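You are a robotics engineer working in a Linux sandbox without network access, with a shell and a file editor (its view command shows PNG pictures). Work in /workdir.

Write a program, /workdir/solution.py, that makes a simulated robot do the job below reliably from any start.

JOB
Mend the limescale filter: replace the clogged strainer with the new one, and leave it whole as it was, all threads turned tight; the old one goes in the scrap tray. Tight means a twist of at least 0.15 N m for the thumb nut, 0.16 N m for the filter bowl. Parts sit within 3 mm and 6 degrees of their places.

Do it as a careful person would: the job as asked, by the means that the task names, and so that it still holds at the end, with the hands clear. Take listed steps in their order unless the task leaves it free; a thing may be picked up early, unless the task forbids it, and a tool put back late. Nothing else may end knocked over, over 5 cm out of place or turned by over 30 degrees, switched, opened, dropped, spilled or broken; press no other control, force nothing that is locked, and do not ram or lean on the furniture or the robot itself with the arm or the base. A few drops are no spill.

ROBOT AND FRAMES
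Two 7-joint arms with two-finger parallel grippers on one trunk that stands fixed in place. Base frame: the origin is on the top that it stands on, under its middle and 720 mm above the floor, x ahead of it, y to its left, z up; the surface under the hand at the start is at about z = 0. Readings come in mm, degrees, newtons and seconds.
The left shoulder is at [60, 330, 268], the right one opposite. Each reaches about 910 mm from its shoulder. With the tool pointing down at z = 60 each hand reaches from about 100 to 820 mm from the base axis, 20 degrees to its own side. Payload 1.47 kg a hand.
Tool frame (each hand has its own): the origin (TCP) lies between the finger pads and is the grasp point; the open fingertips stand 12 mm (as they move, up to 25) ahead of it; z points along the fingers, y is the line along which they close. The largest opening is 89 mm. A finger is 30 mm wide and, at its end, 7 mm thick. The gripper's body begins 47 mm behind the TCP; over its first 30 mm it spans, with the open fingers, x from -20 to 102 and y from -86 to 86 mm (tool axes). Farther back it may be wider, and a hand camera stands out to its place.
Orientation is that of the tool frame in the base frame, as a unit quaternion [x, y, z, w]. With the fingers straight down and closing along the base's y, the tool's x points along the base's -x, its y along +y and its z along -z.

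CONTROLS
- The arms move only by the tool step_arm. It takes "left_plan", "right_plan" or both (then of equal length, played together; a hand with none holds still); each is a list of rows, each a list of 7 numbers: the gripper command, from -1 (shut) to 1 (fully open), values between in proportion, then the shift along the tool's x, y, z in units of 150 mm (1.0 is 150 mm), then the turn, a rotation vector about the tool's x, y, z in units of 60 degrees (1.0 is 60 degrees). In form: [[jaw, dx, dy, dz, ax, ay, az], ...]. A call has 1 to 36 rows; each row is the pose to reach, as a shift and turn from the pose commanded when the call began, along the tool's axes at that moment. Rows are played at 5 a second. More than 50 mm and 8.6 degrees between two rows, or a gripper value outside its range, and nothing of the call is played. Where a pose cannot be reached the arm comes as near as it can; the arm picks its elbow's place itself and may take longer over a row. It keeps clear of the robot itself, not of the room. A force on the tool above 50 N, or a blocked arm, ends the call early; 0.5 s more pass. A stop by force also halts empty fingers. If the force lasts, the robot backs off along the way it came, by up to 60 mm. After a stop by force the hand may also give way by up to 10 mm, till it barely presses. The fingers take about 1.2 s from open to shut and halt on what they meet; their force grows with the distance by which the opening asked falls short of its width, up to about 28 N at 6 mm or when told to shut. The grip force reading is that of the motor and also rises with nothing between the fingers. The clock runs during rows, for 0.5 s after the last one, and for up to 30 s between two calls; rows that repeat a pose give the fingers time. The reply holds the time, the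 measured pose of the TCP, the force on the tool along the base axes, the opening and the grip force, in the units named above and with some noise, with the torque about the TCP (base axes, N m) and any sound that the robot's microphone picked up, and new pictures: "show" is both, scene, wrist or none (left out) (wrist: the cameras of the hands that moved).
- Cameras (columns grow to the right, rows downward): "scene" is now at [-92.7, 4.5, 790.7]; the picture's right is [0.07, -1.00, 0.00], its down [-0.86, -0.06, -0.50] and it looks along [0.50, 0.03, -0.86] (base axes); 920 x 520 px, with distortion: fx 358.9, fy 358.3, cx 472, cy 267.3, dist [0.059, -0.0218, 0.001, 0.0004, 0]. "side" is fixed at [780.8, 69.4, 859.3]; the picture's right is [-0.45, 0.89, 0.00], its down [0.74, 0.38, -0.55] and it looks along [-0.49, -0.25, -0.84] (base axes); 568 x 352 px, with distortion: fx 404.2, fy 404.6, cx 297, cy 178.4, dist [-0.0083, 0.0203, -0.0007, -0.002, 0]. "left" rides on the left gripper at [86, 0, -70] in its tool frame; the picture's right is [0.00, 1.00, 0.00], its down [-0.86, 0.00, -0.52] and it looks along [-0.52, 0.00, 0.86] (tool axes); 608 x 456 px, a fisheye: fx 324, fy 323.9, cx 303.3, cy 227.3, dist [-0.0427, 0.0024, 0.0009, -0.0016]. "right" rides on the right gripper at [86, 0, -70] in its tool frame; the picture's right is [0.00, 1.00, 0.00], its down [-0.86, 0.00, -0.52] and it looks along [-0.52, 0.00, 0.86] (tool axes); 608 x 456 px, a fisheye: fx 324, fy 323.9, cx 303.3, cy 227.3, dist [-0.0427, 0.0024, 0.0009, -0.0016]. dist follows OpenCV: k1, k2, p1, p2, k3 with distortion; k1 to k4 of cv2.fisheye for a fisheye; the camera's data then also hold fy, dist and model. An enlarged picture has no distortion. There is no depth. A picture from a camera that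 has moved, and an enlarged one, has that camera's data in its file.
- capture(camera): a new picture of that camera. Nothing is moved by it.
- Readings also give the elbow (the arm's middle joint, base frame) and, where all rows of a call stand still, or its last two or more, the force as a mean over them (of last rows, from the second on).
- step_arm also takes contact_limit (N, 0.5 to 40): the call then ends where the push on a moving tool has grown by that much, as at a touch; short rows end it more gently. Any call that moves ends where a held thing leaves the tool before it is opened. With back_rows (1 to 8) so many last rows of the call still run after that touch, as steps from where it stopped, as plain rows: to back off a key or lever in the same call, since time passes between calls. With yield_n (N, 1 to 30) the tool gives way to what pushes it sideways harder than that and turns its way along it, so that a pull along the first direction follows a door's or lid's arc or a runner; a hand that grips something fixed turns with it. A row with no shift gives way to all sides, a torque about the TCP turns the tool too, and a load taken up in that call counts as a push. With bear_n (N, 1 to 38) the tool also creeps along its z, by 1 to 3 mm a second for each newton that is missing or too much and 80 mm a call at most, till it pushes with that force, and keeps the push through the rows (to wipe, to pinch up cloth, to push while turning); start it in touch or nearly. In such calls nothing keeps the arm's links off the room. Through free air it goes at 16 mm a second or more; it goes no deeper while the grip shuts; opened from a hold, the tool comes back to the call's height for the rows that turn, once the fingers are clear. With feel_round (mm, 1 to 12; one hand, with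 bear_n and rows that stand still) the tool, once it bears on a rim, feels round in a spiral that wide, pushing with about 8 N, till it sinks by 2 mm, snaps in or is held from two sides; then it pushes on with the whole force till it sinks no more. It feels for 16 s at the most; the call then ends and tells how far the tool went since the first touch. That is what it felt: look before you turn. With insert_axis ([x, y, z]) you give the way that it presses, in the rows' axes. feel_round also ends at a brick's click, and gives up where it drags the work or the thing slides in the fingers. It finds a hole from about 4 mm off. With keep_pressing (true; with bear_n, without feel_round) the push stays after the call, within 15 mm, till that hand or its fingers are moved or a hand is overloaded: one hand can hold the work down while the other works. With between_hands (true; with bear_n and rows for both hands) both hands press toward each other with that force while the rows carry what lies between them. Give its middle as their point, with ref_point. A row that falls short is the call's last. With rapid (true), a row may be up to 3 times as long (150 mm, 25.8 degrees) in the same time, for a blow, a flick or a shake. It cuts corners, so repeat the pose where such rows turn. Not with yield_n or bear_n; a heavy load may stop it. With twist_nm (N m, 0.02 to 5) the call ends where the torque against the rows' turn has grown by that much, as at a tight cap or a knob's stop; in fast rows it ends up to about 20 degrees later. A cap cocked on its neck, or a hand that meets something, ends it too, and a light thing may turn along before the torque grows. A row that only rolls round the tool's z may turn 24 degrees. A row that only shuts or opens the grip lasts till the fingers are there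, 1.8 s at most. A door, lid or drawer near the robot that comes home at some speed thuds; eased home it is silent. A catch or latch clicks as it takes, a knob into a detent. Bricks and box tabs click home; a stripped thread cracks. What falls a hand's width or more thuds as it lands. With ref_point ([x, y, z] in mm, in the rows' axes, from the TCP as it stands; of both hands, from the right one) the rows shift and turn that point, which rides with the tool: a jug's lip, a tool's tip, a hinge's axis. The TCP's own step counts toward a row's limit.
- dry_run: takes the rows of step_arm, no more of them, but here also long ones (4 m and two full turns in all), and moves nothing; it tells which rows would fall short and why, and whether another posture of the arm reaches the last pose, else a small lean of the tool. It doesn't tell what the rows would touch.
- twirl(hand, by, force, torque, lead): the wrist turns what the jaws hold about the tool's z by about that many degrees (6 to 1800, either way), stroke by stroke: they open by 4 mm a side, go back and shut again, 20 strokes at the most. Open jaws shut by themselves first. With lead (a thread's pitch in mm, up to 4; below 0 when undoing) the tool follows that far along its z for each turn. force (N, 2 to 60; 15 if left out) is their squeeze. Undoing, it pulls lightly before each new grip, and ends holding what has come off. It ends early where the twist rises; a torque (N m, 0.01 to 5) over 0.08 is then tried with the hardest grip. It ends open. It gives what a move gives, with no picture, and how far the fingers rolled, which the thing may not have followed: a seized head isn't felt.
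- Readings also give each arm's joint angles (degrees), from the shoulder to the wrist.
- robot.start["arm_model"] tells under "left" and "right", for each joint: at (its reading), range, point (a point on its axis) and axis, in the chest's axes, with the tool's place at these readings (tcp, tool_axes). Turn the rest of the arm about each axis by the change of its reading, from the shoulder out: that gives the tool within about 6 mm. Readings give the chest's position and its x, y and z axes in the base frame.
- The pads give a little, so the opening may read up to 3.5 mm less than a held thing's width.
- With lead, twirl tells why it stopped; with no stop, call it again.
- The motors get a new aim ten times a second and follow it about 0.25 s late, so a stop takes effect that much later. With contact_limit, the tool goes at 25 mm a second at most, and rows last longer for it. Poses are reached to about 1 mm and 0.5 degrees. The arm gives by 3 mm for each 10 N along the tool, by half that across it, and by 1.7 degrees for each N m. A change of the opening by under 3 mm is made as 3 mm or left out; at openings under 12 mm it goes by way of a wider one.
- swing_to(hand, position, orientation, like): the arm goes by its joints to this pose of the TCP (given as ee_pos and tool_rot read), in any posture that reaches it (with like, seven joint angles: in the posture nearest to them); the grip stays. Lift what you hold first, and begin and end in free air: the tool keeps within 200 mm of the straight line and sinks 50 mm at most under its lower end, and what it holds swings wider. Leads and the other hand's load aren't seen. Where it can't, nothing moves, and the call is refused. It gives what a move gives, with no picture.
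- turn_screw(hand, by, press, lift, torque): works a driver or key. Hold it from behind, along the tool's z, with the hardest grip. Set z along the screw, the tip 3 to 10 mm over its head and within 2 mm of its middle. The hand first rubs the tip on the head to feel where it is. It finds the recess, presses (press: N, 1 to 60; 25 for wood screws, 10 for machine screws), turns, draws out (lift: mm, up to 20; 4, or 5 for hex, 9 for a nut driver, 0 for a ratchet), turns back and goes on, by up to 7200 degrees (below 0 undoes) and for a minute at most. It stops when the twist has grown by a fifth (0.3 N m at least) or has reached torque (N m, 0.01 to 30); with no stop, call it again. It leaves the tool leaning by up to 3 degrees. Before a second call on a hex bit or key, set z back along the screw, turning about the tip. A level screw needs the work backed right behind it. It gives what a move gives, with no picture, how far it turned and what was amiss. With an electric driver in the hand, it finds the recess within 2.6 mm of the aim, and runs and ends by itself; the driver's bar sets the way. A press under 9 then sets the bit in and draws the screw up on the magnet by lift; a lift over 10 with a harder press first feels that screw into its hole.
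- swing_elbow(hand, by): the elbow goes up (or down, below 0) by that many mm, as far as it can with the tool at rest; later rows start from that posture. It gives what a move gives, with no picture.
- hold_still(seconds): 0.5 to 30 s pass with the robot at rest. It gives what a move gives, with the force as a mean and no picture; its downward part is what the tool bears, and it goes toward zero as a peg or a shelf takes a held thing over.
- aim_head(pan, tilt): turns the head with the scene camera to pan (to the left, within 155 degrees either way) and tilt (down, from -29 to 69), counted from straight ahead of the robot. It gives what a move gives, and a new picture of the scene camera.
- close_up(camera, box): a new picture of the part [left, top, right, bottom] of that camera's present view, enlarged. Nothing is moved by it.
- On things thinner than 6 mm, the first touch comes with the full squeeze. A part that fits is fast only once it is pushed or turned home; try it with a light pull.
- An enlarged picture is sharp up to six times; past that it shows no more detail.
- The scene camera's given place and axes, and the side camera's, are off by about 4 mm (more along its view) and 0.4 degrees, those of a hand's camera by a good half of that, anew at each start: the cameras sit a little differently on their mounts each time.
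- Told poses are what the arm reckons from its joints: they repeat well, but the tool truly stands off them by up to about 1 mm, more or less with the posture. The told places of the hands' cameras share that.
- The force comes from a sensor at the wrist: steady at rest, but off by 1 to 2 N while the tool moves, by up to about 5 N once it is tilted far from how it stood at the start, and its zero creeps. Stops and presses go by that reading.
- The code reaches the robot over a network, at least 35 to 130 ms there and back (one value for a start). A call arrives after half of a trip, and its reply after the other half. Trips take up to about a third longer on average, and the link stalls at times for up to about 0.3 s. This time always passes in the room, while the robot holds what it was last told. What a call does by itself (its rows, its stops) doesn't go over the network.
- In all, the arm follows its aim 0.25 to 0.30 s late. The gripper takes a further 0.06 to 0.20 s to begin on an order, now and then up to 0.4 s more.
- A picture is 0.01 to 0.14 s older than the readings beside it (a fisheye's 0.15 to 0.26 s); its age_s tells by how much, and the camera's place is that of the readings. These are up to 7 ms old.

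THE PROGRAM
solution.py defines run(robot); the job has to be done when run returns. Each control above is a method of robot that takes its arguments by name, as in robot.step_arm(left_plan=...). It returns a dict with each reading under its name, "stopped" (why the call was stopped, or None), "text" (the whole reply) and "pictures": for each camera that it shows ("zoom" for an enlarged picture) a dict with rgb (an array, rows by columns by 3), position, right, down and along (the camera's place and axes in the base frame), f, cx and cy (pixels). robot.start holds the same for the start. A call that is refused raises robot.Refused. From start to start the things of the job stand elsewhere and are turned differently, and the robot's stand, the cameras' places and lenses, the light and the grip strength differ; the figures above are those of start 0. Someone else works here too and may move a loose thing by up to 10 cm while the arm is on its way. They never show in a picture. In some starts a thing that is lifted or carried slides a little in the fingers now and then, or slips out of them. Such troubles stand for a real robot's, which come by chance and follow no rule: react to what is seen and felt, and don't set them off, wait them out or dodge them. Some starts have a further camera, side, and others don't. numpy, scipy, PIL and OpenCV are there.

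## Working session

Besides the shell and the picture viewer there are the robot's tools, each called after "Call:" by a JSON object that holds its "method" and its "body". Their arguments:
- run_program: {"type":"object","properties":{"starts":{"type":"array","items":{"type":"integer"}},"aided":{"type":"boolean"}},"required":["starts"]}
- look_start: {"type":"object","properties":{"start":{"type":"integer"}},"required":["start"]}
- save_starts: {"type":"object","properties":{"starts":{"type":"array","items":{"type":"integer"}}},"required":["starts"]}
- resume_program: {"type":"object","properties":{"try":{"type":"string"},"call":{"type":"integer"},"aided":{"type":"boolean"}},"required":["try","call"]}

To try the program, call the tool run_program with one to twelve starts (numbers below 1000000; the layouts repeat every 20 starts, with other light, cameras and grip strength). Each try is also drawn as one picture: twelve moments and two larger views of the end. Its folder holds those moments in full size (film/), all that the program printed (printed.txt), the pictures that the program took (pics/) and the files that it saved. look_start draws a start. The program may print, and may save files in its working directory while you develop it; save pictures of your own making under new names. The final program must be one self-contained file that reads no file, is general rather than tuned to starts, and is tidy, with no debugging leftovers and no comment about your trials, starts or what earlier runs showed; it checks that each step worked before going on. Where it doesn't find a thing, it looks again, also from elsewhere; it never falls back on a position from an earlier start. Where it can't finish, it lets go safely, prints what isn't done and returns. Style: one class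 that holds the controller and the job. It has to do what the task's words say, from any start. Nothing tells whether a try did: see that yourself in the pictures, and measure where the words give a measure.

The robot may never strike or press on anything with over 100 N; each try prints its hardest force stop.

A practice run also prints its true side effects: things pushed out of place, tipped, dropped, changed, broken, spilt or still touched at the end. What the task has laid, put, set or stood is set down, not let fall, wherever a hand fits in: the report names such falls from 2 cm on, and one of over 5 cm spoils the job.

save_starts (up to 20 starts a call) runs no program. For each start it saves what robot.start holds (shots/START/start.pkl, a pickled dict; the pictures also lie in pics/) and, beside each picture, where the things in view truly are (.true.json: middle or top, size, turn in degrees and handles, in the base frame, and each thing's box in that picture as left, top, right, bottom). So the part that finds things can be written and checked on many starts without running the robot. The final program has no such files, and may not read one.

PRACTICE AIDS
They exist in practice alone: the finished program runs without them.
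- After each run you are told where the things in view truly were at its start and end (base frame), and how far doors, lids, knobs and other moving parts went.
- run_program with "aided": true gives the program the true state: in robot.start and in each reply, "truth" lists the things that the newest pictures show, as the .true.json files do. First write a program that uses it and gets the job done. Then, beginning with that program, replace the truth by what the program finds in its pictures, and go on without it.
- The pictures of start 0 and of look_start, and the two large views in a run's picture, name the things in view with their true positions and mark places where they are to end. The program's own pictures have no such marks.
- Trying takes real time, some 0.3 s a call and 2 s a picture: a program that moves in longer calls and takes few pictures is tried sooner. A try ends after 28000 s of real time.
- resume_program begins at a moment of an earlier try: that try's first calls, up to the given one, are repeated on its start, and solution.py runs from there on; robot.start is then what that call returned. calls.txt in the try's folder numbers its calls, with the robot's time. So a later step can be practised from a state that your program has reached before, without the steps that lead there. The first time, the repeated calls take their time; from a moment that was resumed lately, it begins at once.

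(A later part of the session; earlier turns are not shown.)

```bash
cd /workdir && sed -n 780,1130p solution.py
```

```text
        for place in self.likely_places(picture, part, part.side_look, 0.2):
            middle = place + [0, 0, part.girth]
            close = self.close_view(middle, part.height / 2 + 30)
            for yaw in range(0, 360 if part is self.bowl else 180, 30):
                frame = Rotation.align_vectors([self.attitude(yaw)[:, 0], eye - middle],
                                               [[0, 0, 1], [1, 0, 0]], [np.inf, 1])[0]
                fits.append(self.fit(close, part.profile, middle, (8, 12, 18), tilt=(18, 10),
                                     frame=frame.as_matrix()))
        found = max(fits, key=lambda fit: fit.match, default=None)
        if not found or found.match < (0.33 if part is self.bowl else 0.6):
            return None
        ends = found.point + np.outer([0.5, -0.5], found.up) * part.height - eye
        top, foot = eye + ends * (part.girth - eye[2]) / ends[:, 2:]
        return (top + foot) / 2, np.degrees(np.arctan2(top[1] - foot[1], top[0] - foot[0]))

    def hover(self, part, place):
        """Go above the place of a loose part; the middle of its top if it is there, else None."""
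        top, part.place = place + [0, 0, part.height], None
        self.opening = 2 * part.radius + 14
        self.travel(self.grasp_pose(part, top) + [0, 0, 50, 0, 0], rest=2)
        found = self.fit_loose(self.close_view(top, 42), part, top, (14, 14, 7), 0.75)
        if not found or found.match < 0.55:
            return None
        part.place = found.point - [0, 0, part.height]
        return found.point

    def sight_held(self):
        """Measure how the held part sits in the fingers."""
        part, origin, axes = self.held, self.read('ee_pos'), self.tool_axes()
        top = origin + axes @ part.offset
        frame = axes @ FLIP @ Rotation.from_euler('y', part.tilt, degrees=True).as_matrix()
        picture = self.close_view(top, 36)
        fits = [self.fit_part(picture, part, top, (span, 1.5, span), tilt=(0, 2.5 * span),
                              frame=frame) for span in (2, 10)]
        if not any(fits):
            raise RuntimeError(f'the {part.name} is not seen in the fingers')
        found = min(filter(None, fits), key=lambda fit: fit.cost)
        part.offset = (found.point - origin) @ axes * [1, 0, 1]
        part.tilt += found.tilt[1]

    # ------------------------------------------------------------------ handling parts

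    def grasp_pose(self, part, top):
        """The hand pose for gripping the part whose top is there; leaning only if it has to."""
        pads = np.array([0, 0, self.fingertip(2 * part.radius)])
        on_rod = self.apart(top, self.axis) < 15
        leans = (0,) if on_rod else (0, 12, -12, 24, -24)
        pose = self.pose_at(top - [0, 0, part.depth], pads, part, leans)
        lowest = top[2] - part.height + 1.5 + 15 * abs(np.sin(np.radians(pose[4])))
        pose[2] += max(0, lowest - (top[2] - part.depth))
        if on_rod:
            pose[2] = max(pose[2], LOWEST_ON_ROD)
        return pose

    def grasp(self, part, top, pose):
        """Lower the open fingers round the part and shut them."""
        self.opening = 2 * part.radius + 14
        if np.abs(pose - self.aim)[3:].max() > 20:
            self.travel(pose + [0, 0, 50, 0, 0], rest=0)
        if self.go([*pose[:2], None, *pose[3:]], pose, step=5, contact_limit=5):
            if self.aim[2] > pose[2] + part.depth - 4:
                raise RuntimeError(f'the fingers met something beside the {part.name}')
            self.to_height(self.aim[2] + 1.2)
        self.shut_on(part)
        part.offset = (top - self.aim[:3]) @ self.attitude(*self.aim[3:])
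        part.tilt = self.aim[4]

    def shut_on(self, part):
        self.set_jaws(0)
        if not self.grips(part):
            raise RuntimeError(f'the fingers missed the {part.name}')
        self.held = part

    def release(self):
        part, self.held = self.held, None
        self.set_jaws(2 * part.radius + 12)
        self.trim()

    def regrip(self, part, way):
        """Take a new hold of a threaded part, with the wrist rolled back for turning that way."""
        self.release()
        top = self.aim[2] - part.offset[2]
        part.offset = np.array([0, 0, self.fingertip(2 * part.radius) - part.depth])
        z = top + part.offset[2]
        self.go([*self.axis[:2], z + 2, None, 0], [None, None, None, self.roll_limit(-way)],
                [None, None, z], rest=1)
        self.shut_on(part)

    def screw(self, part, by, **options):
        """Roll the wrist (counter-clockwise from above undoes), following the thread."""
        return self.go([None, None, self.aim[2] + part.pitch * by / 360, self.aim[3] + by],
                       **options)

    def comes_off(self):
        """Pull lightly on the held part."""
        z = self.aim[2]
        if not self.to_height(z + 4, step=1.5, contact_limit=4):
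            return True
        self.aim[2] = z
        return False

    def unscrew(self, part):
        """Undo the held part until it comes off. Once it is loose, a jam is eased, not forced."""
        for stroke in range(2 * part.turns + 5):
            if self.comes_off():
                return
            if stroke:
                self.regrip(part, 1)
            loose = self.foot() > part.seat + 3
            if self.screw(part, self.roll_limit(1) - self.aim[3], twist_nm=0.4 if loose else 1.0):
                self.screw(part, -20, roll=7, twist_nm=0.2)
        raise RuntimeError(f'the {part.name} does not come off its thread')

    def take(self, part):
        """Get the part into the hand, out of the filter or from where it lies, and lift it."""
        top = self.find_in_filter(part) if part.place is None else self.hover(part, part.place)
        if top is None:
            top = self.search(part)
        pose = self.grasp_pose(part, top)
        threaded = part.pitch and part.place is None
        if threaded:
            pose[3] = self.roll_limit(-1)
        self.grasp(part, top, pose)
        if threaded:
            self.unscrew(part)
        if not self.lift(ROD_TOP + 10 if part.place is None else part.place[2] + 30):
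            raise RuntimeError(f'the {part.name} is caught on something')
        part.place = None
        self.sight_held()

    def foot(self):
        return self.aim[2] - self.held.offset[2] - self.held.height

    def lift(self, foot):
        """Raise the held part's foot to this height; go back down if anything holds it."""
        z = self.aim[2]
        caught = self.to_height(z + foot - self.foot(), step=5, rest=1, contact_limit=8)
        if caught:
            self.to_height(z, step=5, contact_limit=12)
        return not caught

    def set_down(self, place):
        """Stand the held part on the place, lowering it until it touches."""
        part = self.held
        for _ in range(3):
            pose = self.pose_at(place + [0, 0, part.height], part.offset, part, (part.tilt,))
            if np.abs(pose - self.aim)[[0, 1, 3, 4]].max() < 5:
                break
            self.travel(pose + [0, 0, 35, 0, 0])
            self.sight_held()
        self.go(pose + [0, 0, 8, 0, 0], step=10)
        if not self.to_height(pose[2] - 25, step=2, contact_limit=3):
            raise RuntimeError(f'nothing bears the {part.name} here')
        if self.aim[2] > pose[2] + 6:
            raise RuntimeError(f'something lies under the {part.name}')
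        part.place = part.last = place
        self.release()
        self.to_height(self.aim[2] + 30, step=15)

    def stand_up(self, part, middle, yaw):
        """Take a toppled part by its top (a small one by either end) and stand it on the table.

        Return its new place, or None if it doesn't lie there.
        """
        lean = -24
        yaws = np.array([yaw] if part is self.bowl else [yaw, yaw + 180])
        rolls = np.clip((yaws - self.bearing(middle) + 180) % 360 - 180, -170, 170)
        offset = [-11 - part.height / 2, 0, -11] @ self.attitude(0, lean)
        pose = self.pose_at(middle, offset, part, (lean,), rolls)
        if self.likeness_to_failures(pose) > 0.5:
            return self.stand_up(part, *self.carry_clear(part, middle, pose[3]))
        self.opening = 2 * part.radius + 14
        self.travel(pose + [0, 0, 55, 0, 0], rest=2)
        frame = Rotation.from_euler('ZYZ', [pose[3], 90, 180], degrees=True).as_matrix()
        top = middle + frame[:, 2] * part.height / 2
        face = self.fit_part(self.close_view(top, 42), part, top, (7, 12, 9), tilt=(15, 10),
                             frame=frame)
        if not face:
            return None
        self.grasp(part, face.point, pose + [*(face.point - top), 0, 0])
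        part.tilt += 90
        self.to_height(self.aim[2] + 50, step=5, rest=1)
        self.sight_held()
        self.set_down(self.free_spot(part))
        return part.place

    def carry_clear(self, part, middle, yaw):
        """Move a toppled part, as it lies, to a free spot; return its new middle and yaw."""
        part.last = spot = self.free_spot(part) + [0, 0, part.girth]
        self.opening = wide = 2 * part.girth + 14
        z = part.girth + self.fingertip(wide) - 3
        self.travel([*middle[:2], z, yaw, 0])
        self.set_jaws(0)
        self.to_height(z + 40, step=5, contact_limit=8)
        self.travel([*spot[:2], z + 2, self.bearing(spot), 0])
        self.set_jaws(wide)
        return spot, self.aim[3]

    def check_hold(self, most_tilt):
        """A part must sit straight in the fingers, and a threaded one in their middle."""
        self.sight_held()
        part = self.held
        if abs(part.tilt) > most_tilt or part.pitch and abs(part.offset[0]) > 2.5:
            raise RuntimeError(f'the {part.name} sits askew in the fingers')

    def lower_onto_filter(self, foot):
        """Thread the held part over the rod and lower it until its foot is at this height.

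        Where it catches on a step of the rod, it is tried a little to one side after another.
        """
        part = self.held
        self.stand_over(self.axis, self.safe_height())
        self.sight_axis()
        self.check_hold(2.0)
        axes = self.attitude(self.aim[3])
        self.go((self.axis - axes @ part.offset)[:2],
                [None, None, self.aim[2] - self.foot() + ROD_TOP + 8], step=15, rest=2)
        for count in range(14):
            end = max(self.aim[2] - self.foot() + foot - 3, LOWEST_ON_ROD)
            self.to_height(end, step=5, contact_limit=4)
            if self.foot() > foot + 1.5 and self.aim[2] > LOWEST_ON_ROD + 1.5:
                self.sight_held()
            if self.foot() < foot + 2.5 or self.aim[2] < LOWEST_ON_ROD + 1.5:
                return
            nudge = (0.8 + count / 12) * self.attitude(self.aim[3] + 180 + 137.5 * count)[:, 0]
            self.go([None, None, self.aim[2] + 3], (self.axis + nudge - axes @ part.offset)[:2],
                    rest=1)
        raise RuntimeError(f'the {part.name} does not go down over the rod')

    def tighten(self, part):
        """Screw the part, which rests on its thread, down until it is tight.

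        Where it resists before it has made its turns, it has to do so in several grips running.
        """
        self.check_hold(3.5)
        to_go, firm = 360.0 * part.turns, 0
        for _ in range(2 * part.turns + 4):
            start = self.aim[3]
            by = self.roll_limit(-1) - start
            if to_go > 360 * part.turns - 200:
                stopped = self.screw(part, by, roll=16, bear_n=4, twist_nm=0.3)
            else:
                stopped = self.screw(part, by, roll=23.5 if to_go + by > 100 else 7, twist_nm=0.2)
            to_go -= start - self.aim[3]
            firm = firm + 1 if stopped and self.is_tight() else 0
            if firm > (0 if to_go < 30 else 2):
                return
            self.regrip(part, -1)
        raise RuntimeError(f'the {part.name} does not get tight')

    def is_tight(self):
        """Turn on in small steps until the twist is well over the one asked for."""
        twists = []
        for _ in range(6):
            self.go([None, None, None, self.aim[3] - 3])
            twists.append(self.read('moment')[2])
            self.held.twist = max(twists)
            if sum(twist > 0.24 for twist in twists) > 1 or twists[-1] > 0.34:
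                return True
        return sorted(twists)[-2] > 0.19

    def recover(self):
        """After a setback: set aside what is held, if it comes free, and draw the hand back."""
        part = self.held
        if self.aim[2] < TRAVEL_Z - 20 and self.apart(self.aim, self.axis) > 15:
            self.failed_poses.append(self.aim.copy())
        if part and not self.grips(part):
            part.place, part.last = None, self.aim[:3]
            self.release()
        elif part and (self.foot() > ROD_TOP or self.lift(ROD_TOP + 10)):
            self.set_down(self.free_spot(part))
        elif part:
            self.release()
        elif self.opening == 0:
            self.set_jaws(min(self.read('finger_gap') + 14, 89))
        self.rise(TRAVEL_Z)

    # ------------------------------------------------------------------ the job

    def lay_aside(self, part):
        self.take(part)
        self.set_down(self.free_spot(part))

    def discard(self, part):
        self.take(part)
        self.set_down(self.find_scrap_tray() + [0, 0, TRAY_FLOOR])
        if self.apart(part.place, self.find_scrap_tray()) > 25:
            raise RuntimeError(f'the {part.name} is not in the scrap tray')

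    def is_seated(self, part):
        top = self.find_in_filter(part)
        return top is not None and top[2] - part.seat - part.height < (2.5 if part.pitch else 5)

    def refit(self, part):
        if part.place is None and not part.pitch and self.is_seated(part):
            return
        self.take(part)
        self.lower_onto_filter(part.seat + part.pitch * part.turns)
        if part.pitch:
            self.tighten(part)
        self.release()
        self.to_height(TRAVEL_Z, step=25)
        if not self.is_seated(part):
            raise RuntimeError(f'the {part.name} is not in its seat')

    def attempt(self, step, *arguments):
        for remaining in reversed(range(TRIES)):
            try:
                if remaining < TRIES - 1:
                    self.recover()
                return step(*arguments)
            except (RuntimeError, self.robot.Refused) as trouble:
                if not remaining:
                    raise
                print(f'Trying again: {trouble}')

    def mend(self):
        upper = [self.bowl, self.nut, self.softener, self.carbon, self.spacer]
        steps = [(f'take off the {part.name}', self.lay_aside, part) for part in upper]
        steps += [('put the clogged strainer in the scrap tray', self.discard, self.old)]
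        steps += [(f'fit the {part.name}', self.refit, part) for part in [self.new, *upper[::-1]]]
        try:
            self.survey()
            self.attempt(self.calibrate)
            while steps:
                self.attempt(*steps[0][1:])
                del steps[0]
            print(f'The filter is mended. The thumb nut was tightened to {self.nut.twist:.2f} N m, '
                  f'the filter bowl to {self.bowl.twist:.2f} N m.')
        except (RuntimeError, self.robot.Refused) as trouble:
            print(f'Stopped: {trouble}. Not done: {"; ".join(step[0] for step in steps)}.')
        self.withdraw()

    def withdraw(self):
        """Draw the hand clear. What can't be set aside is lowered onto what is under it."""
        with suppress(RuntimeError, self.robot.Refused):
            if self.held or self.opening == 0:
                self.recover()
        with suppress(RuntimeError, self.robot.Refused):
            if self.held:
                self.to_height(self.aim[2] - self.foot(), step=3, contact_limit=3)
                self.release()
        try:
            self.rise(280)
        except (RuntimeError, self.robot.Refused) as trouble:
            print(f'The hand could not be drawn clear: {trouble}')


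def run(robot):
    FilterMender(robot).mend()
```

Call:
{"method": "run_program", "body": {"starts": [5010,5031,5052,5073,5094,5115,5136,5157,5178,5199,5206,5223], "aided": false}}

```text
start 5010: the program ran to its end; ended at 657 s after 408 calls; force stops 0; side effects: none; picture: runs/042_start5010/film.png
truly, at the start (base frame, mm): filter head middle [295.0, -76.0, 60.0], turned -68.0 degrees; new strainer middle [176.0, 53.0, 16.0], turned -47.0 degrees; spacer disc middle [295.0, -76.0, 60.0], turned -68.0 degrees; carbon cartridge middle [295.0, -76.0, 75.0], turned -68.0 degrees; softener cartridge middle [295.0, -76.0, 97.0], turned -68.0 degrees; thumb nut middle [295.0, -76.0, 114.0], turned -68.0 degrees; filter bowl middle [295.0, -76.0, 84.0], turned -68.0 degrees; clogged strainer middle [295.0, -76.0, 45.0], turned -68.0 degrees; filter scrap tray top [488.0, -267.0, 5.0], turned -45.0 degrees; limescale filter leaflet middle [508.0, 72.0, 133.0], turned -50.0 degrees; scrap tray middle [488.0, -267.0, 13.0], turned -45.0 degrees; wet flannel middle [939.0, -519.0, 55.0], its own corners [[1015.0, -416.0, 43.0], [950.0, -475.0, 43.0], [857.0, -644.0, 43.0], [1037.0, -552.0, 44.0]], 49% lying open; spares tray middle [176.0, 53.0, 8.0], turned -47.0 degrees
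truly, at the end (base frame, mm): filter head middle [295.0, -76.0, 60.0], turned -68.0 degrees; new strainer middle [295.0, -77.0, 45.0], turned -71.0 degrees; spacer disc middle [295.0, -75.0, 60.0], turned -69.0 degrees; carbon cartridge middle [295.0, -75.0, 75.0], turned -69.0 degrees; softener cartridge middle [295.0, -76.0, 97.0], turned -70.0 degrees; thumb nut middle [295.0, -76.0, 114.0], turned 90.0 degrees; filter bowl middle [295.0, -76.0, 84.0], turned 41.0 degrees; clogged strainer middle [488.0, -265.0, 16.0], turned -107.0 degrees; filter scrap tray top [488.0, -267.0, 5.0], turned -45.0 degrees; limescale filter leaflet middle [508.0, 72.0, 133.0], turned -50.0 degrees; spares tray middle [176.0, 53.0, 8.0], turned -47.0 degrees; scrap tray middle [488.0, -267.0, 13.0], turned -45.0 degrees
The filter is mended. The thumb nut was tightened to 0.31 N m, the filter bowl to 0.30 N m.

start 5031: the program ran to its end; ended at 650 s after 416 calls; force stops 0; side effects: none; picture: runs/042_start5031/film.png
truly, at the start (base frame, mm): filter head middle [313.0, -90.0, 60.0], turned -56.0 degrees; new strainer middle [203.0, 18.0, 16.0], turned -53.0 degrees; spacer disc middle [313.0, -90.0, 60.0], turned -56.0 degrees; carbon cartridge middle [313.0, -90.0, 75.0], turned -56.0 degrees; softener cartridge middle [313.0, -90.0, 97.0], turned -56.0 degrees; thumb nut middle [313.0, -90.0, 114.0], turned -56.0 degrees; filter bowl middle [313.0, -90.0, 84.0], turned -56.0 degrees; clogged strainer middle [313.0, -90.0, 45.0], turned -56.0 degrees; filter scrap tray top [517.0, -272.0, 5.0], turned -41.0 degrees; limescale filter leaflet middle [522.0, 65.0, 133.0], turned -40.0 degrees; spares tray middle [203.0, 18.0, 8.0], turned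 -53.0 degrees; scrap tray middle [517.0, -272.0, 13.0], turned -41.0 degrees
truly, at the end (base frame, mm): filter head middle [313.0, -90.0, 60.0], turned -56.0 degrees; new strainer middle [313.0, -90.0, 45.0], turned -82.0 degrees; spacer disc middle [314.0, -90.0, 60.0], turned -132.0 degrees; carbon cartridge middle [314.0, -90.0, 75.0], turned -102.0 degrees; softener cartridge middle [314.0, -91.0, 97.0], turned -133.0 degrees; thumb nut middle [313.0, -90.0, 114.0], turned 73.0 degrees; filter bowl middle [313.0, -90.0, 84.0], turned 54.0 degrees; clogged strainer middle [517.0, -271.0, 16.0], turned -92.0 degrees; filter scrap tray top [517.0, -272.0, 5.0], turned -41.0 degrees; spares tray middle [203.0, 18.0, 8.0], turned -53.0 degrees; limescale filter leaflet middle [522.0, 65.0, 133.0], turned -40.0 degrees; scrap tray middle [517.0, -272.0, 13.0], turned -41.0 degrees
The filter is mended. The thumb nut was tightened to 0.25 N m, the filter bowl to 0.29 N m.

start 5052: the program ran to its end; ended at 688 s after 436 calls; force stops 0; side effects: none; picture: runs/042_start5052/film.png
truly, at the start (base frame, mm): filter head middle [381.0, -80.0, 60.0], turned -69.0 degrees; new strainer middle [177.0, 67.0, 16.0], turned -44.0 degrees; spacer disc middle [381.0, -80.0, 60.0], turned -69.0 degrees; carbon cartridge middle [381.0, -80.0, 75.0], turned -69.0 degrees; softener cartridge middle [381.0, -80.0, 97.0], turned -69.0 degrees; thumb nut middle [381.0, -80.0, 114.0], turned -69.0 degrees; filter bowl middle [381.0, -80.0, 84.0], turned -69.0 degrees; clogged strainer middle [381.0, -80.0, 45.0], turned -69.0 degrees; filter scrap tray top [498.0, -253.0, 5.0], turned -41.0 degrees; limescale filter leaflet middle [516.0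, 79.0, 133.0], turned -49.0 degrees; scrap tray middle [498.0, -253.0, 13.0], turned -41.0 degrees; spares tray middle [177.0, 67.0, 8.0], turned -44.0 degrees
truly, at the end (base frame, mm): filter head middle [381.0, -80.0, 60.0], turned -69.0 degrees; new strainer middle [380.0, -80.0, 45.0], turned -79.0 degrees; spacer disc middle [381.0, -79.0, 60.0], turned -114.0 degrees; carbon cartridge middle [381.0, -79.0, 75.0], turned -69.0 degrees; softener cartridge middle [381.0, -79.0, 97.0], turned -98.0 degrees; thumb nut middle [381.0, -80.0, 114.0], turned 147.0 degrees; filter bowl middle [381.0, -80.0, 84.0], turned 37.0 degrees; clogged strainer middle [498.0, -250.0, 16.0], turned -97.0 degrees; filter scrap tray top [498.0, -253.0, 5.0], turned -41.0 degrees; limescale filter leaflet middle [516.0, 79.0, 133.0], turned -49.0 degrees; scrap tray middle [498.0, -253.0, 13.0], turned -41.0 degrees; spares tray middle [177.0, 67.0, 8.0], turned -44.0 degrees
Trying again: the softener cartridge slipped out of the fingers
Trying again: the spacer disc slipped out of the fingers
The filter is mended. The thumb nut was tightened to 0.34 N m, the filter bowl to 0.30 N m.

start 5073: the program ran to its end; ended at 646 s after 456 calls; force stops 0; side effects: none; picture: runs/042_start5073/film.png
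truly, at the start (base frame, mm): filter head middle [215.0, 144.0, 60.0], turned -100.0 degrees; new strainer middle [297.0, 338.0, 16.0], turned -73.0 degrees; spacer disc middle [215.0, 144.0, 60.0], turned -100.0 degrees; carbon cartridge middle [215.0, 144.0, 75.0], turned -100.0 degrees; softener cartridge middle [215.0, 144.0, 97.0], turned -100.0 degrees; thumb nut middle [215.0, 144.0, 114.0], turned -100.0 degrees; filter bowl middle [215.0, 144.0, 84.0], turned -100.0 degrees; clogged strainer middle [215.0, 144.0, 45.0], turned -100.0 degrees; filter scrap tray top [328.0, -106.0, 5.0], turned -98.0 degrees; limescale filter leaflet middle [576.0, 164.0, 133.0], turned -90.0 degrees; spares tray middle [297.0, 338.0, 8.0], turned -73.0 degrees; scrap tray middle [328.0, -106.0, 13.0], turned -98.0 degrees
truly, at the end (base frame, mm): filter head middle [214.0, 143.0, 60.0], turned -99.0 degrees; new strainer middle [214.0, 142.0, 45.0], turned -74.0 degrees; spacer disc middle [213.0, 142.0, 60.0], turned -106.0 degrees; carbon cartridge middle [213.0, 143.0, 75.0], turned -177.0 degrees; softener cartridge middle [213.0, 143.0, 97.0], turned -174.0 degrees; thumb nut middle [214.0, 143.0, 114.0], turned 116.0 degrees; filter bowl middle [214.0, 143.0, 84.0], turned 7.0 degrees; clogged strainer middle [327.0, -105.0, 16.0], turned -132.0 degrees; filter scrap tray top [328.0, -106.0, 5.0], turned -98.0 degrees; spares tray middle [297.0, 338.0, 8.0], turned -73.0 degrees; scrap tray middle [328.0, -106.0, 13.0], turned -98.0 degrees; limescale filter leaflet middle [576.0, 164.0, 133.0], turned -90.0 degrees
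Trying again: the softener cartridge slipped out of the fingers
The filter is mended. The thumb nut was tightened to 0.39 N m, the filter bowl to 0.28 N m.

start 5094: the program ran to its end; ended at 706 s after 431 calls; force stops 0; side effects: none; picture: runs/042_start5094/film.png
truly, at the start (base frame, mm): filter head middle [217.0, 125.0, 60.0], turned -61.0 degrees; new strainer middle [261.0, 314.0, 16.0], turned -90.0 degrees; spacer disc middle [217.0, 125.0, 60.0], turned -61.0 degrees; carbon cartridge middle [217.0, 125.0, 75.0], turned -61.0 degrees; softener cartridge middle [217.0, 125.0, 97.0], turned -61.0 degrees; thumb nut middle [217.0, 125.0, 114.0], turned -61.0 degrees; filter bowl middle [217.0, 125.0, 84.0], turned -61.0 degrees; clogged strainer middle [217.0, 125.0, 45.0], turned -61.0 degrees; filter scrap tray top [278.0, -132.0, 5.0], turned -89.0 degrees; spares tray middle [261.0, 314.0, 8.0], turned -90.0 degrees; limescale filter leaflet middle [521.0, 100.0, 133.0], turned -86.0 degrees; scrap tray middle [278.0, -132.0, 13.0], turned -89.0 degrees
truly, at the end (base frame, mm): filter head middle [217.0, 125.0, 60.0], turned -62.0 degrees; new strainer middle [217.0, 126.0, 45.0], turned -94.0 degrees; spacer disc middle [217.0, 126.0, 60.0], turned -33.0 degrees; carbon cartridge middle [217.0, 125.0, 75.0], turned -64.0 degrees; softener cartridge middle [216.0, 125.0, 97.0], turned -94.0 degrees; thumb nut middle [217.0, 125.0, 114.0], turned 118.0 degrees; filter bowl middle [217.0, 125.0, 84.0], turned 32.0 degrees; clogged strainer middle [277.0, -131.0, 16.0], turned -90.0 degrees; filter scrap tray top [278.0, -132.0, 5.0], turned -89.0 degrees; spares tray middle [261.0, 314.0, 8.0], turned -90.0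 degrees; limescale filter leaflet middle [521.0, 100.0, 133.0], turned -86.0 degrees; scrap tray middle [278.0, -132.0, 13.0], turned -89.0 degrees
The filter is mended. The thumb nut was tightened to 0.42 N m, the filter bowl to 0.27 N m.

start 5115: the program ran to its end; ended at 648 s after 433 calls; force stops 0; side effects: none; picture: runs/042_start5115/film.png
truly, at the start (base frame, mm): filter head middle [417.0, -71.0, 60.0], turned -74.0 degrees; new strainer middle [377.0, 204.0, 16.0], turned -88.0 degrees; spacer disc middle [417.0, -71.0, 60.0], turned -74.0 degrees; carbon cartridge middle [417.0, -71.0, 75.0], turned -74.0 degrees; softener cartridge middle [417.0, -71.0, 97.0], turned -74.0 degrees; thumb nut middle [417.0, -71.0, 114.0], turned -74.0 degrees; filter bowl middle [417.0, -71.0, 84.0], turned -74.0 degrees; clogged strainer middle [417.0, -71.0, 45.0], turned -74.0 degrees; filter scrap tray top [376.0, -242.0, 5.0], turned -86.0 degrees; scrap tray middle [376.0, -242.0, 13.0], turned -86.0 degrees; limescale filter leaflet middle [617.0, -13.0, 133.0], turned -94.0 degrees; spares tray middle [377.0, 204.0, 8.0], turned -88.0 degrees
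truly, at the end (base frame, mm): filter head middle [417.0, -70.0, 60.0], turned -74.0 degrees; new strainer middle [418.0, -70.0, 45.0], turned -113.0 degrees; spacer disc middle [417.0, -70.0, 60.0], turned -84.0 degrees; carbon cartridge middle [418.0, -70.0, 75.0], turned -79.0 degrees; softener cartridge middle [418.0, -70.0, 97.0], turned -62.0 degrees; thumb nut middle [417.0, -70.0, 114.0], turned 102.0 degrees; filter bowl middle [417.0, -70.0, 84.0], turned 33.0 degrees; clogged strainer middle [375.0, -240.0, 16.0], turned -94.0 degrees; filter scrap tray top [376.0, -242.0, 5.0], turned -86.0 degrees; limescale filter leaflet middle [617.0, -13.0, 133.0], turned -94.0 degrees; scrap tray middle [376.0, -242.0, 13.0], turned -86.0 degrees; spares tray middle [377.0, 204.0, 8.0], turned -88.0 degrees
Trying again: the filter bowl slipped out of the fingers
The filter is mended. The thumb nut was tightened to 0.26 N m, the filter bowl to 0.30 N m.

start 5136: the program ran to its end; ended at 627 s after 408 calls; force stops 0; side effects: none; picture: runs/042_start5136/film.png
truly, at the start (base frame, mm): filter head middle [346.0, -2.0, 60.0], turned -46.0 degrees; new strainer middle [163.0, 52.0, 16.0], turned -64.0 degrees; spacer disc middle [346.0, -2.0, 60.0], turned -46.0 degrees; carbon cartridge middle [346.0, -2.0, 75.0], turned -46.0 degrees; softener cartridge middle [346.0, -2.0, 97.0], turned -46.0 degrees; thumb nut middle [346.0, -2.0, 114.0], turned -46.0 degrees; filter bowl middle [346.0, -2.0, 84.0], turned -46.0 degrees; clogged strainer middle [346.0, -2.0, 45.0], turned -46.0 degrees; filter scrap tray top [456.0, -213.0, 5.0], turned -47.0 degrees; limescale filter leaflet middle [490.0, 116.0, 133.0], turned -46.0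 degrees; scrap tray middle [456.0, -213.0, 13.0], turned -47.0 degrees; spares tray middle [163.0, 52.0, 8.0], turned -64.0 degrees
truly, at the end (base frame, mm): filter head middle [345.0, -2.0, 60.0], turned -46.0 degrees; new strainer middle [345.0, -1.0, 45.0], turned -90.0 degrees; spacer disc middle [346.0, -1.0, 60.0], turned -90.0 degrees; carbon cartridge middle [346.0, -2.0, 75.0], turned -90.0 degrees; softener cartridge middle [346.0, -1.0, 97.0], turned -1.0 degrees; thumb nut middle [345.0, -2.0, 114.0], turned 84.0 degrees; filter bowl middle [345.0, -2.0, 84.0], turned 47.0 degrees; clogged strainer middle [457.0, -210.0, 16.0], turned -78.0 degrees; filter scrap tray top [456.0, -213.0, 5.0], turned -47.0 degrees; limescale filter leaflet middle [490.0, 116.0, 133.0], turned -46.0 degrees; spares tray middle [163.0, 52.0, 8.0], turned -64.0 degrees; scrap tray middle [456.0, -213.0, 13.0], turned -47.0 degrees
The filter is mended. The thumb nut was tightened to 0.29 N m, the filter bowl to 0.26 N m.

start 5157: the program ran to its end; ended at 626 s after 410 calls; force stops 0; side effects: none; picture: runs/042_start5157/film.png
truly, at the start (base frame, mm): filter head middle [406.0, -50.0, 60.0], turned -97.0 degrees; new strainer middle [354.0, 178.0, 16.0], turned -102.0 degrees; spacer disc middle [406.0, -50.0, 60.0], turned -97.0 degrees; carbon cartridge middle [406.0, -50.0, 75.0], turned -97.0 degrees; softener cartridge middle [406.0, -50.0, 97.0], turned -97.0 degrees; thumb nut middle [406.0, -50.0, 114.0], turned -97.0 degrees; filter bowl middle [406.0, -50.0, 84.0], turned -97.0 degrees; clogged strainer middle [406.0, -50.0, 45.0], turned -97.0 degrees; filter scrap tray top [360.0, -227.0, 5.0], turned -86.0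 degrees; scrap tray middle [360.0, -227.0, 13.0], turned -86.0 degrees; spares tray middle [354.0, 178.0, 8.0], turned -102.0 degrees; limescale filter leaflet middle [635.0, -20.0, 133.0], turned -91.0 degrees
truly, at the end (base frame, mm): filter head middle [405.0, -50.0, 60.0], turned -97.0 degrees; new strainer middle [405.0, -50.0, 45.0], turned -123.0 degrees; spacer disc middle [405.0, -49.0, 60.0], turned -102.0 degrees; carbon cartridge middle [405.0, -49.0, 75.0], turned -97.0 degrees; softener cartridge middle [405.0, -49.0, 97.0], turned -97.0 degrees; thumb nut middle [405.0, -50.0, 114.0], turned 117.0 degrees; filter bowl middle [405.0, -50.0, 84.0], turned -4.0 degrees; clogged strainer middle [359.0, -226.0, 16.0], turned -117.0 degrees; filter scrap tray top [360.0, -227.0, 5.0], turned -86.0 degrees; limescale filter leaflet middle [635.0, -20.0, 133.0], turned -91.0 degrees; scrap tray middle [360.0, -227.0, 13.0], turned -86.0 degrees; spares tray middle [354.0, 178.0, 8.0], turned -102.0 degrees
The filter is mended. The thumb nut was tightened to 0.35 N m, the filter bowl to 0.28 N m.

start 5178: the program ran to its end; ended at 642 s after 443 calls; force stops 0; side effects: none; picture: runs/042_start5178/film.png
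truly, at the start (base frame, mm): filter head middle [386.0, -102.0, 60.0], turned -15.0 degrees; new strainer middle [205.0, 28.0, 16.0], turned -17.0 degrees; spacer disc middle [386.0, -102.0, 60.0], turned -15.0 degrees; carbon cartridge middle [386.0, -102.0, 75.0], turned -15.0 degrees; softener cartridge middle [386.0, -102.0, 97.0], turned -15.0 degrees; thumb nut middle [386.0, -102.0, 114.0], turned -15.0 degrees; filter bowl middle [386.0, -102.0, 84.0], turned -15.0 degrees; clogged strainer middle [386.0, -102.0, 45.0], turned -15.0 degrees; filter scrap tray top [529.0, -282.0, 5.0], turned -54.0 degrees; scrap tray middle [529.0, -282.0, 13.0], turned -54.0 degrees; limescale filter leaflet middle [508.0, 96.0, 133.0], turned -47.0 degrees; spares tray middle [205.0, 28.0, 8.0], turned -17.0 degrees
truly, at the end (base frame, mm): filter head middle [386.0, -102.0, 60.0], turned -15.0 degrees; new strainer middle [386.0, -102.0, 45.0], turned -50.0 degrees; spacer disc middle [387.0, -101.0, 60.0], turned -60.0 degrees; carbon cartridge middle [386.0, -102.0, 75.0], turned -8.0 degrees; softener cartridge middle [387.0, -102.0, 97.0], turned -15.0 degrees; thumb nut middle [386.0, -102.0, 114.0], turned -159.0 degrees; filter bowl middle [386.0, -102.0, 84.0], turned 93.0 degrees; clogged strainer middle [529.0, -280.0, 16.0], turned -44.0 degrees; filter scrap tray top [529.0, -282.0, 5.0], turned -54.0 degrees; limescale filter leaflet middle [508.0, 96.0, 133.0], turned -47.0 degrees; spares tray middle [205.0, 28.0, 8.0], turned -17.0 degrees; scrap tray middle [529.0, -282.0, 13.0], turned -54.0 degrees
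The filter is mended. The thumb nut was tightened to 0.43 N m, the filter bowl to 0.30 N m.

start 5199: the program ran to its end; ended at 665 s after 416 calls; force stops 0; side effects: none; picture: runs/042_start5199/film.png
truly, at the start (base frame, mm): filter head middle [301.0, -78.0, 60.0], turned -52.0 degrees; new strainer middle [261.0, 171.0, 16.0], turned -97.0 degrees; spacer disc middle [301.0, -78.0, 60.0], turned -52.0 degrees; carbon cartridge middle [301.0, -78.0, 75.0], turned -52.0 degrees; softener cartridge middle [301.0, -78.0, 97.0], turned -52.0 degrees; thumb nut middle [301.0, -78.0, 114.0], turned -52.0 degrees; filter bowl middle [301.0, -78.0, 84.0], turned -52.0 degrees; clogged strainer middle [301.0, -78.0, 45.0], turned -52.0 degrees; filter scrap tray top [278.0, -270.0, 5.0], turned -86.0 degrees; limescale filter leaflet middle [514.0, 21.0, 133.0], turned -85.0 degrees; scrap tray middle [278.0, -270.0, 13.0], turned -86.0 degrees; spares tray middle [261.0, 171.0, 8.0], turned -97.0 degrees; wet flannel middle [397.0, -730.0, 55.0], its own corners [[523.0, -712.0, 43.0], [436.0, -708.0, 43.0], [250.0, -761.0, 43.0], [443.0, -824.0, 44.0]], 49% lying open
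truly, at the end (base frame, mm): filter head middle [301.0, -78.0, 60.0], turned -52.0 degrees; new strainer middle [302.0, -77.0, 45.0], turned -118.0 degrees; spacer disc middle [302.0, -77.0, 60.0], turned -45.0 degrees; carbon cartridge middle [301.0, -78.0, 75.0], turned -157.0 degrees; softener cartridge middle [301.0, -78.0, 97.0], turned -52.0 degrees; thumb nut middle [301.0, -78.0, 114.0], turned 153.0 degrees; filter bowl middle [301.0, -78.0, 84.0], turned 58.0 degrees; clogged strainer middle [279.0, -272.0, 16.0], turned -61.0 degrees; filter scrap tray top [278.0, -270.0, 5.0], turned -86.0 degrees; limescale filter leaflet middle [514.0, 21.0, 133.0], turned -85.0 degrees; scrap tray middle [278.0, -270.0, 13.0], turned -86.0 degrees; spares tray middle [261.0, 171.0, 8.0], turned -97.0 degrees; wet flannel middle [397.0, -730.0, 55.0], its own corners [[523.0, -712.0, 43.0], [436.0, -708.0, 43.0], [250.0, -761.0, 43.0], [443.0, -824.0, 44.0]], 49% lying open
Trying again: the clogged strainer slipped out of the fingers
The filter is mended. The thumb nut was tightened to 0.34 N m, the filter bowl to 0.29 N m.

start 5206: the program ran to its end; ended at 665 s after 426 calls; force stops 0; side effects: none; picture: runs/042_start5206/film.png
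truly, at the start (base frame, mm): filter head middle [233.0, 133.0, 60.0], turned -97.0 degrees; new strainer middle [259.0, 298.0, 16.0], turned -90.0 degrees; spacer disc middle [233.0, 133.0, 60.0], turned -97.0 degrees; carbon cartridge middle [233.0, 133.0, 75.0], turned -97.0 degrees; softener cartridge middle [233.0, 133.0, 97.0], turned -97.0 degrees; thumb nut middle [233.0, 133.0, 114.0], turned -97.0 degrees; filter bowl middle [233.0, 133.0, 84.0], turned -97.0 degrees; clogged strainer middle [233.0, 133.0, 45.0], turned -97.0 degrees; filter scrap tray top [272.0, -168.0, 5.0], turned -106.0 degrees; limescale filter leaflet middle [506.0, 104.0, 133.0], turned -98.0 degrees; spares tray middle [259.0, 298.0, 8.0], turned -90.0 degrees; scrap tray middle [272.0, -168.0, 13.0], turned -106.0 degrees
truly, at the end (base frame, mm): filter head middle [235.0, 130.0, 60.0], turned -100.0 degrees; new strainer middle [235.0, 130.0, 45.0], turned -96.0 degrees; spacer disc middle [235.0, 130.0, 60.0], turned -69.0 degrees; carbon cartridge middle [235.0, 130.0, 75.0], turned -56.0 degrees; softener cartridge middle [235.0, 130.0, 97.0], turned 170.0 degrees; thumb nut middle [235.0, 130.0, 114.0], turned 88.0 degrees; filter bowl middle [235.0, 130.0, 84.0], turned 12.0 degrees; clogged strainer middle [270.0, -168.0, 16.0], turned -130.0 degrees; filter scrap tray top [272.0, -168.0, 5.0], turned -106.0 degrees; spares tray middle [259.0, 298.0, 8.0], turned -90.0 degrees; limescale filter leaflet middle [506.0, 104.0, 133.0], turned -98.0 degrees; scrap tray middle [272.0, -168.0, 13.0], turned -106.0 degrees
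The filter is mended. The thumb nut was tightened to 0.35 N m, the filter bowl to 0.29 N m.

start 5223: the program ran to its end; ended at 694 s after 418 calls; force stops 0; side effects: none; picture: runs/042_start5223/film.png
truly, at the start (base frame, mm): filter head middle [373.0, -113.0, 60.0], turned -32.0 degrees; new strainer middle [167.0, 43.0, 16.0], turned -31.0 degrees; spacer disc middle [373.0, -113.0, 60.0], turned -32.0 degrees; carbon cartridge middle [373.0, -113.0, 75.0], turned -32.0 degrees; softener cartridge middle [373.0, -113.0, 97.0], turned -32.0 degrees; thumb nut middle [373.0, -113.0, 114.0], turned -32.0 degrees; filter bowl middle [373.0, -113.0, 84.0], turned -32.0 degrees; clogged strainer middle [373.0, -113.0, 45.0], turned -32.0 degrees; filter scrap tray top [482.0, -275.0, 5.0], turned -45.0 degrees; scrap tray middle [482.0, -275.0, 13.0], turned -45.0 degrees; limescale filter leaflet middle [513.0, 96.0, 133.0], turned -47.0 degrees; spares tray middle [167.0, 43.0, 8.0], turned -31.0 degrees
truly, at the end (base frame, mm): filter head middle [373.0, -113.0, 60.0], turned -32.0 degrees; new strainer middle [373.0, -112.0, 45.0], turned -70.0 degrees; spacer disc middle [372.0, -113.0, 60.0], turned -92.0 degrees; carbon cartridge middle [373.0, -112.0, 75.0], turned -80.0 degrees; softener cartridge middle [373.0, -113.0, 97.0], turned -32.0 degrees; thumb nut middle [373.0, -113.0, 114.0], turned 173.0 degrees; filter bowl middle [373.0, -113.0, 84.0], turned 78.0 degrees; clogged strainer middle [482.0, -274.0, 16.0], turned -59.0 degrees; filter scrap tray top [482.0, -275.0, 5.0], turned -45.0 degrees; limescale filter leaflet middle [513.0, 96.0, 133.0], turned -47.0 degrees; scrap tray middle [482.0, -275.0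, 13.0], turned -45.0 degrees; spares tray middle [167.0, 43.0, 8.0], turned -31.0 degrees
The filter is mended. The thumb nut was tightened to 0.36 N m, the filter bowl to 0.28 N m.
```

View /workdir/runs/042_start5052/film.png

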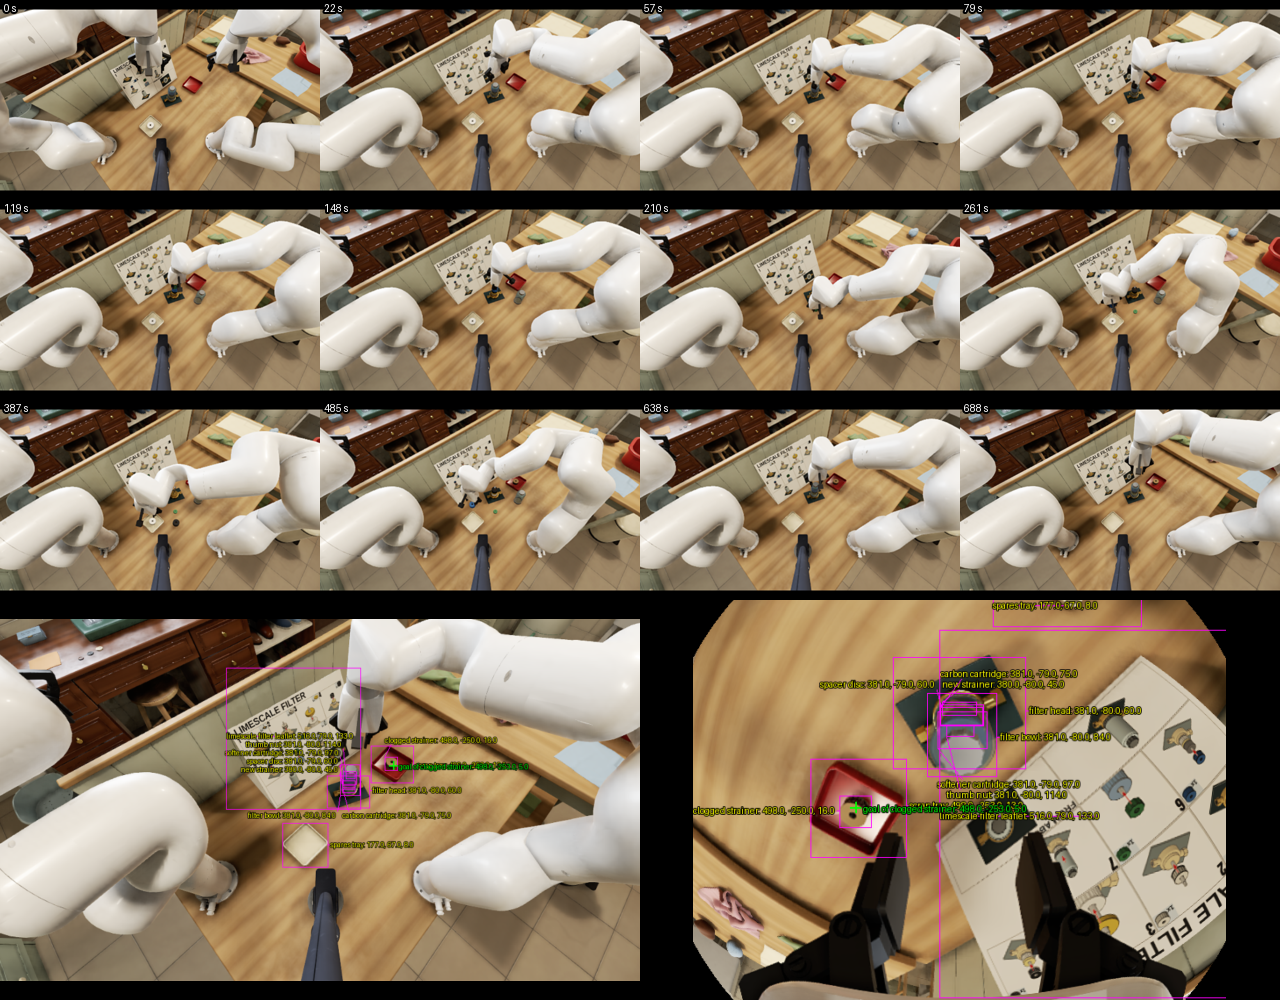

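View /workdir/runs/042_start5115/film.png

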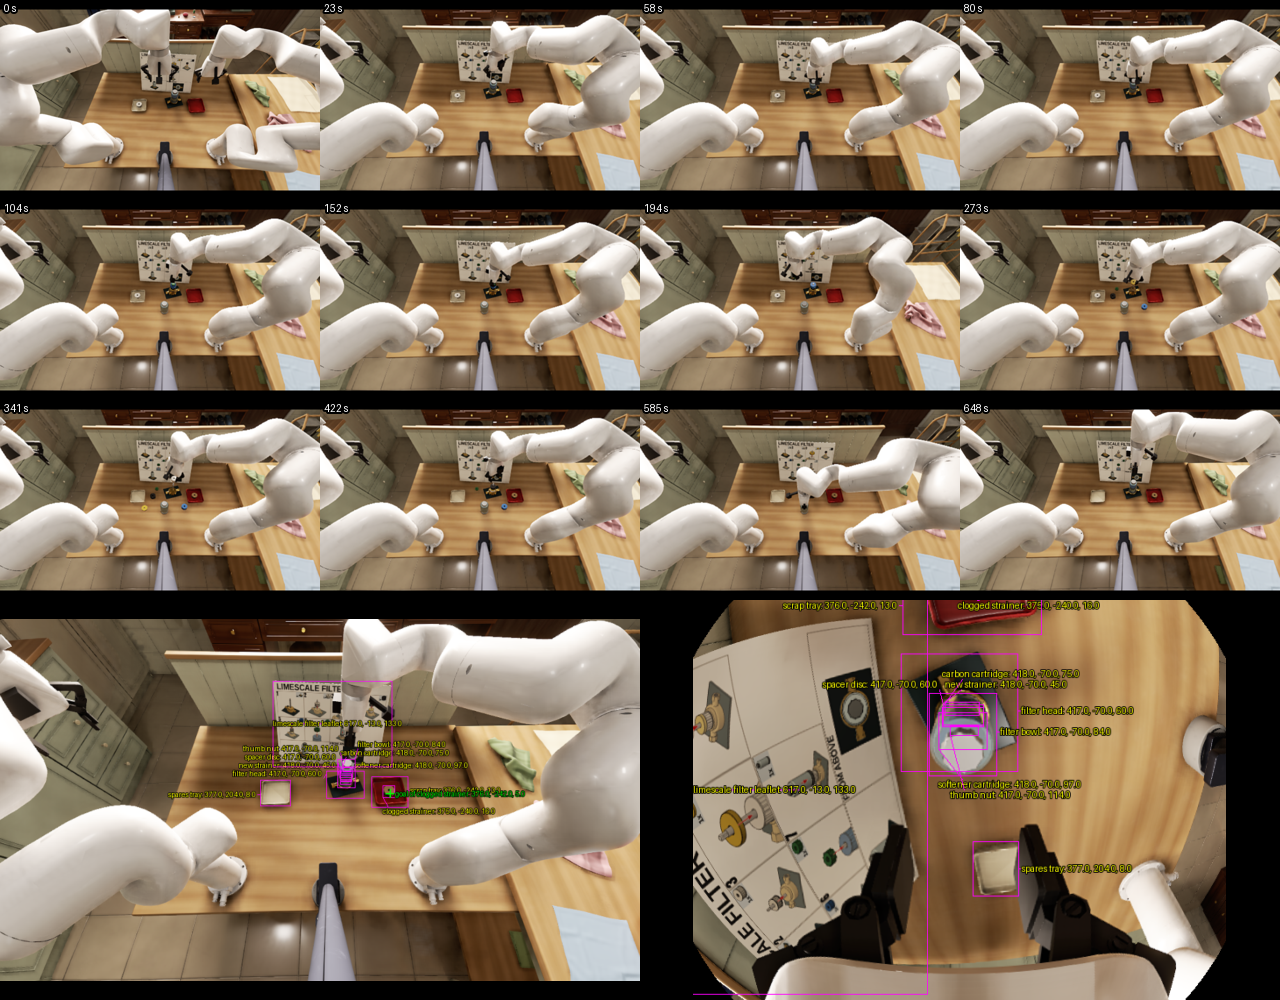

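View /workdir/runs/042_start5206/film.png

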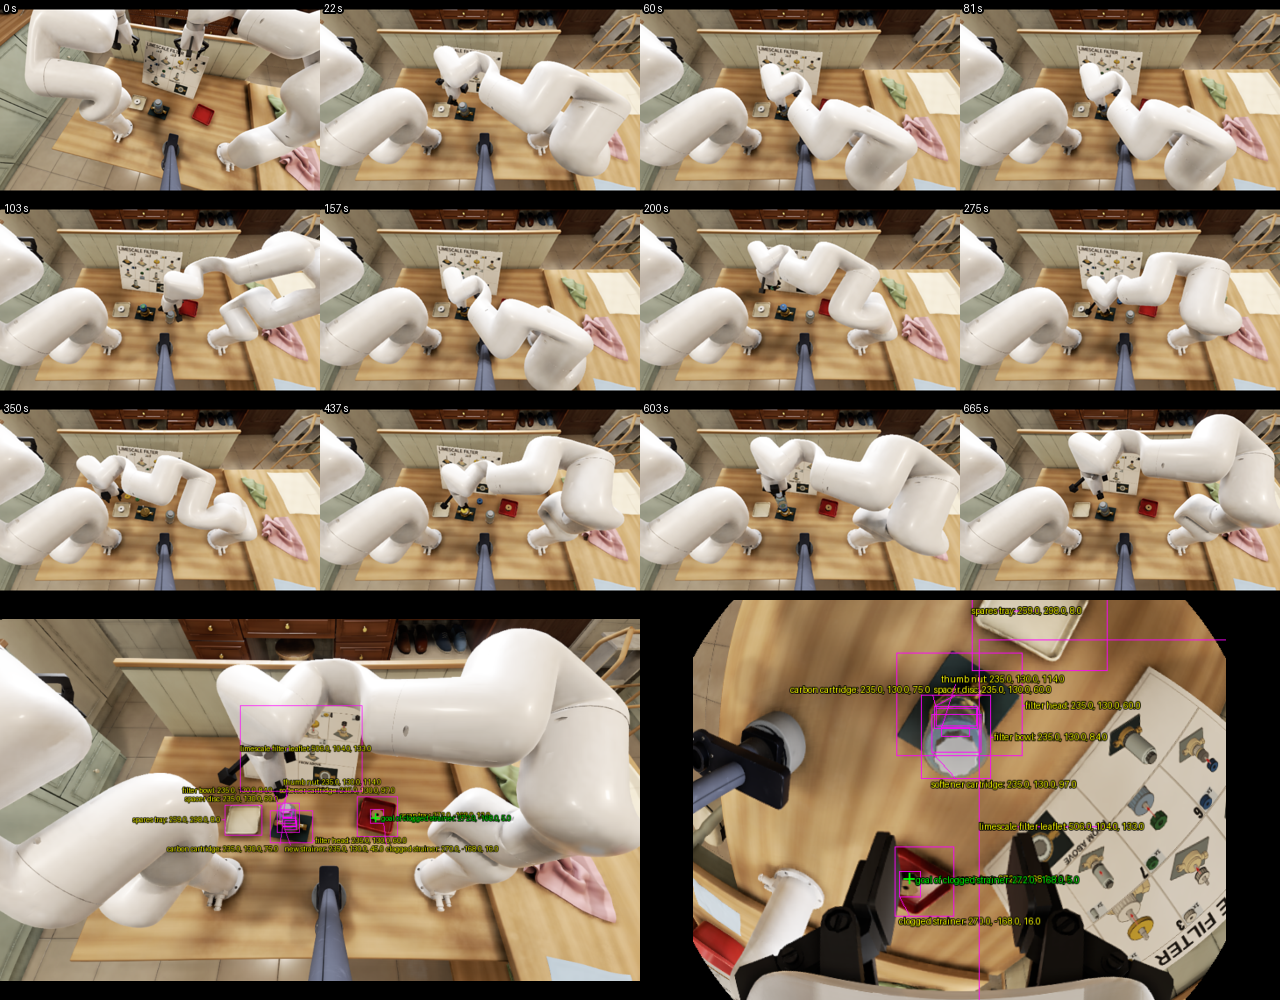

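```bash
cd /workdir && for d in runs/042_*; do echo "== $d"; cat $d/printed.txt; done; ls runs/042_start5052; head -5 runs/042_start5052/calls.txt; grep -i -E "thud|crack|click|left the|leaves" runs/042_*/calls.txt | head -20; cmp solution.py dev/main.py && echo same; grep -n -E "open\(|truth|pickle|imwrite|\.save\(" solution.py
```

```text
== runs/042_start5010
The filter is mended. The thumb nut was tightened to 0.31 N m, the filter bowl to 0.30 N m.
== runs/042_start5031
The filter is mended. The thumb nut was tightened to 0.25 N m, the filter bowl to 0.29 N m.
== runs/042_start5052
Trying again: the softener cartridge slipped out of the fingers
Trying again: the spacer disc slipped out of the fingers
The filter is mended. The thumb nut was tightened to 0.34 N m, the filter bowl to 0.30 N m.
== runs/042_start5073
Trying again: the softener cartridge slipped out of the fingers
The filter is mended. The thumb nut was tightened to 0.39 N m, the filter bowl to 0.28 N m.
== runs/042_start5094
The filter is mended. The thumb nut was tightened to 0.42 N m, the filter bowl to 0.27 N m.
== runs/042_start5115
Trying again: the filter bowl slipped out of the fingers
The filter is mended. The thumb nut was tightened to 0.26 N m, the filter bowl to 0.30 N m.
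== runs/042_start5136
The filter is mended. The thumb nut was tightened to 0.29 N m, the filter bowl to 0.26 N m.
== runs/042_start5157
The filter is mended. The thumb nut was tightened to 0.35 N m, the filter bowl to 0.28 N m.
== runs/042_start5178
The filter is mended. The thumb nut was tightened to 0.43 N m, the filter bowl to 0.30 N m.
== runs/042_start5199
Trying again: the clogged strainer slipped out of the fingers
The filter is mended. The thumb nut was tightened to 0.34 N m, the filter bowl to 0.29 N m.
== runs/042_start5206
The filter is mended. The thumb nut was tightened to 0.35 N m, the filter bowl to 0.29 N m.
== runs/042_start5223
The filter is mended. The thumb nut was tightened to 0.36 N m, the filter bowl to 0.28 N m.
calls.txt
film
film.png
pics
printed.txt
solution.py
1 1.0 s step_arm
2 4.4 s swing_to
3 5.6 s step_arm
4 9.3 s swing_to
5 10.4 s aim_head
same
```

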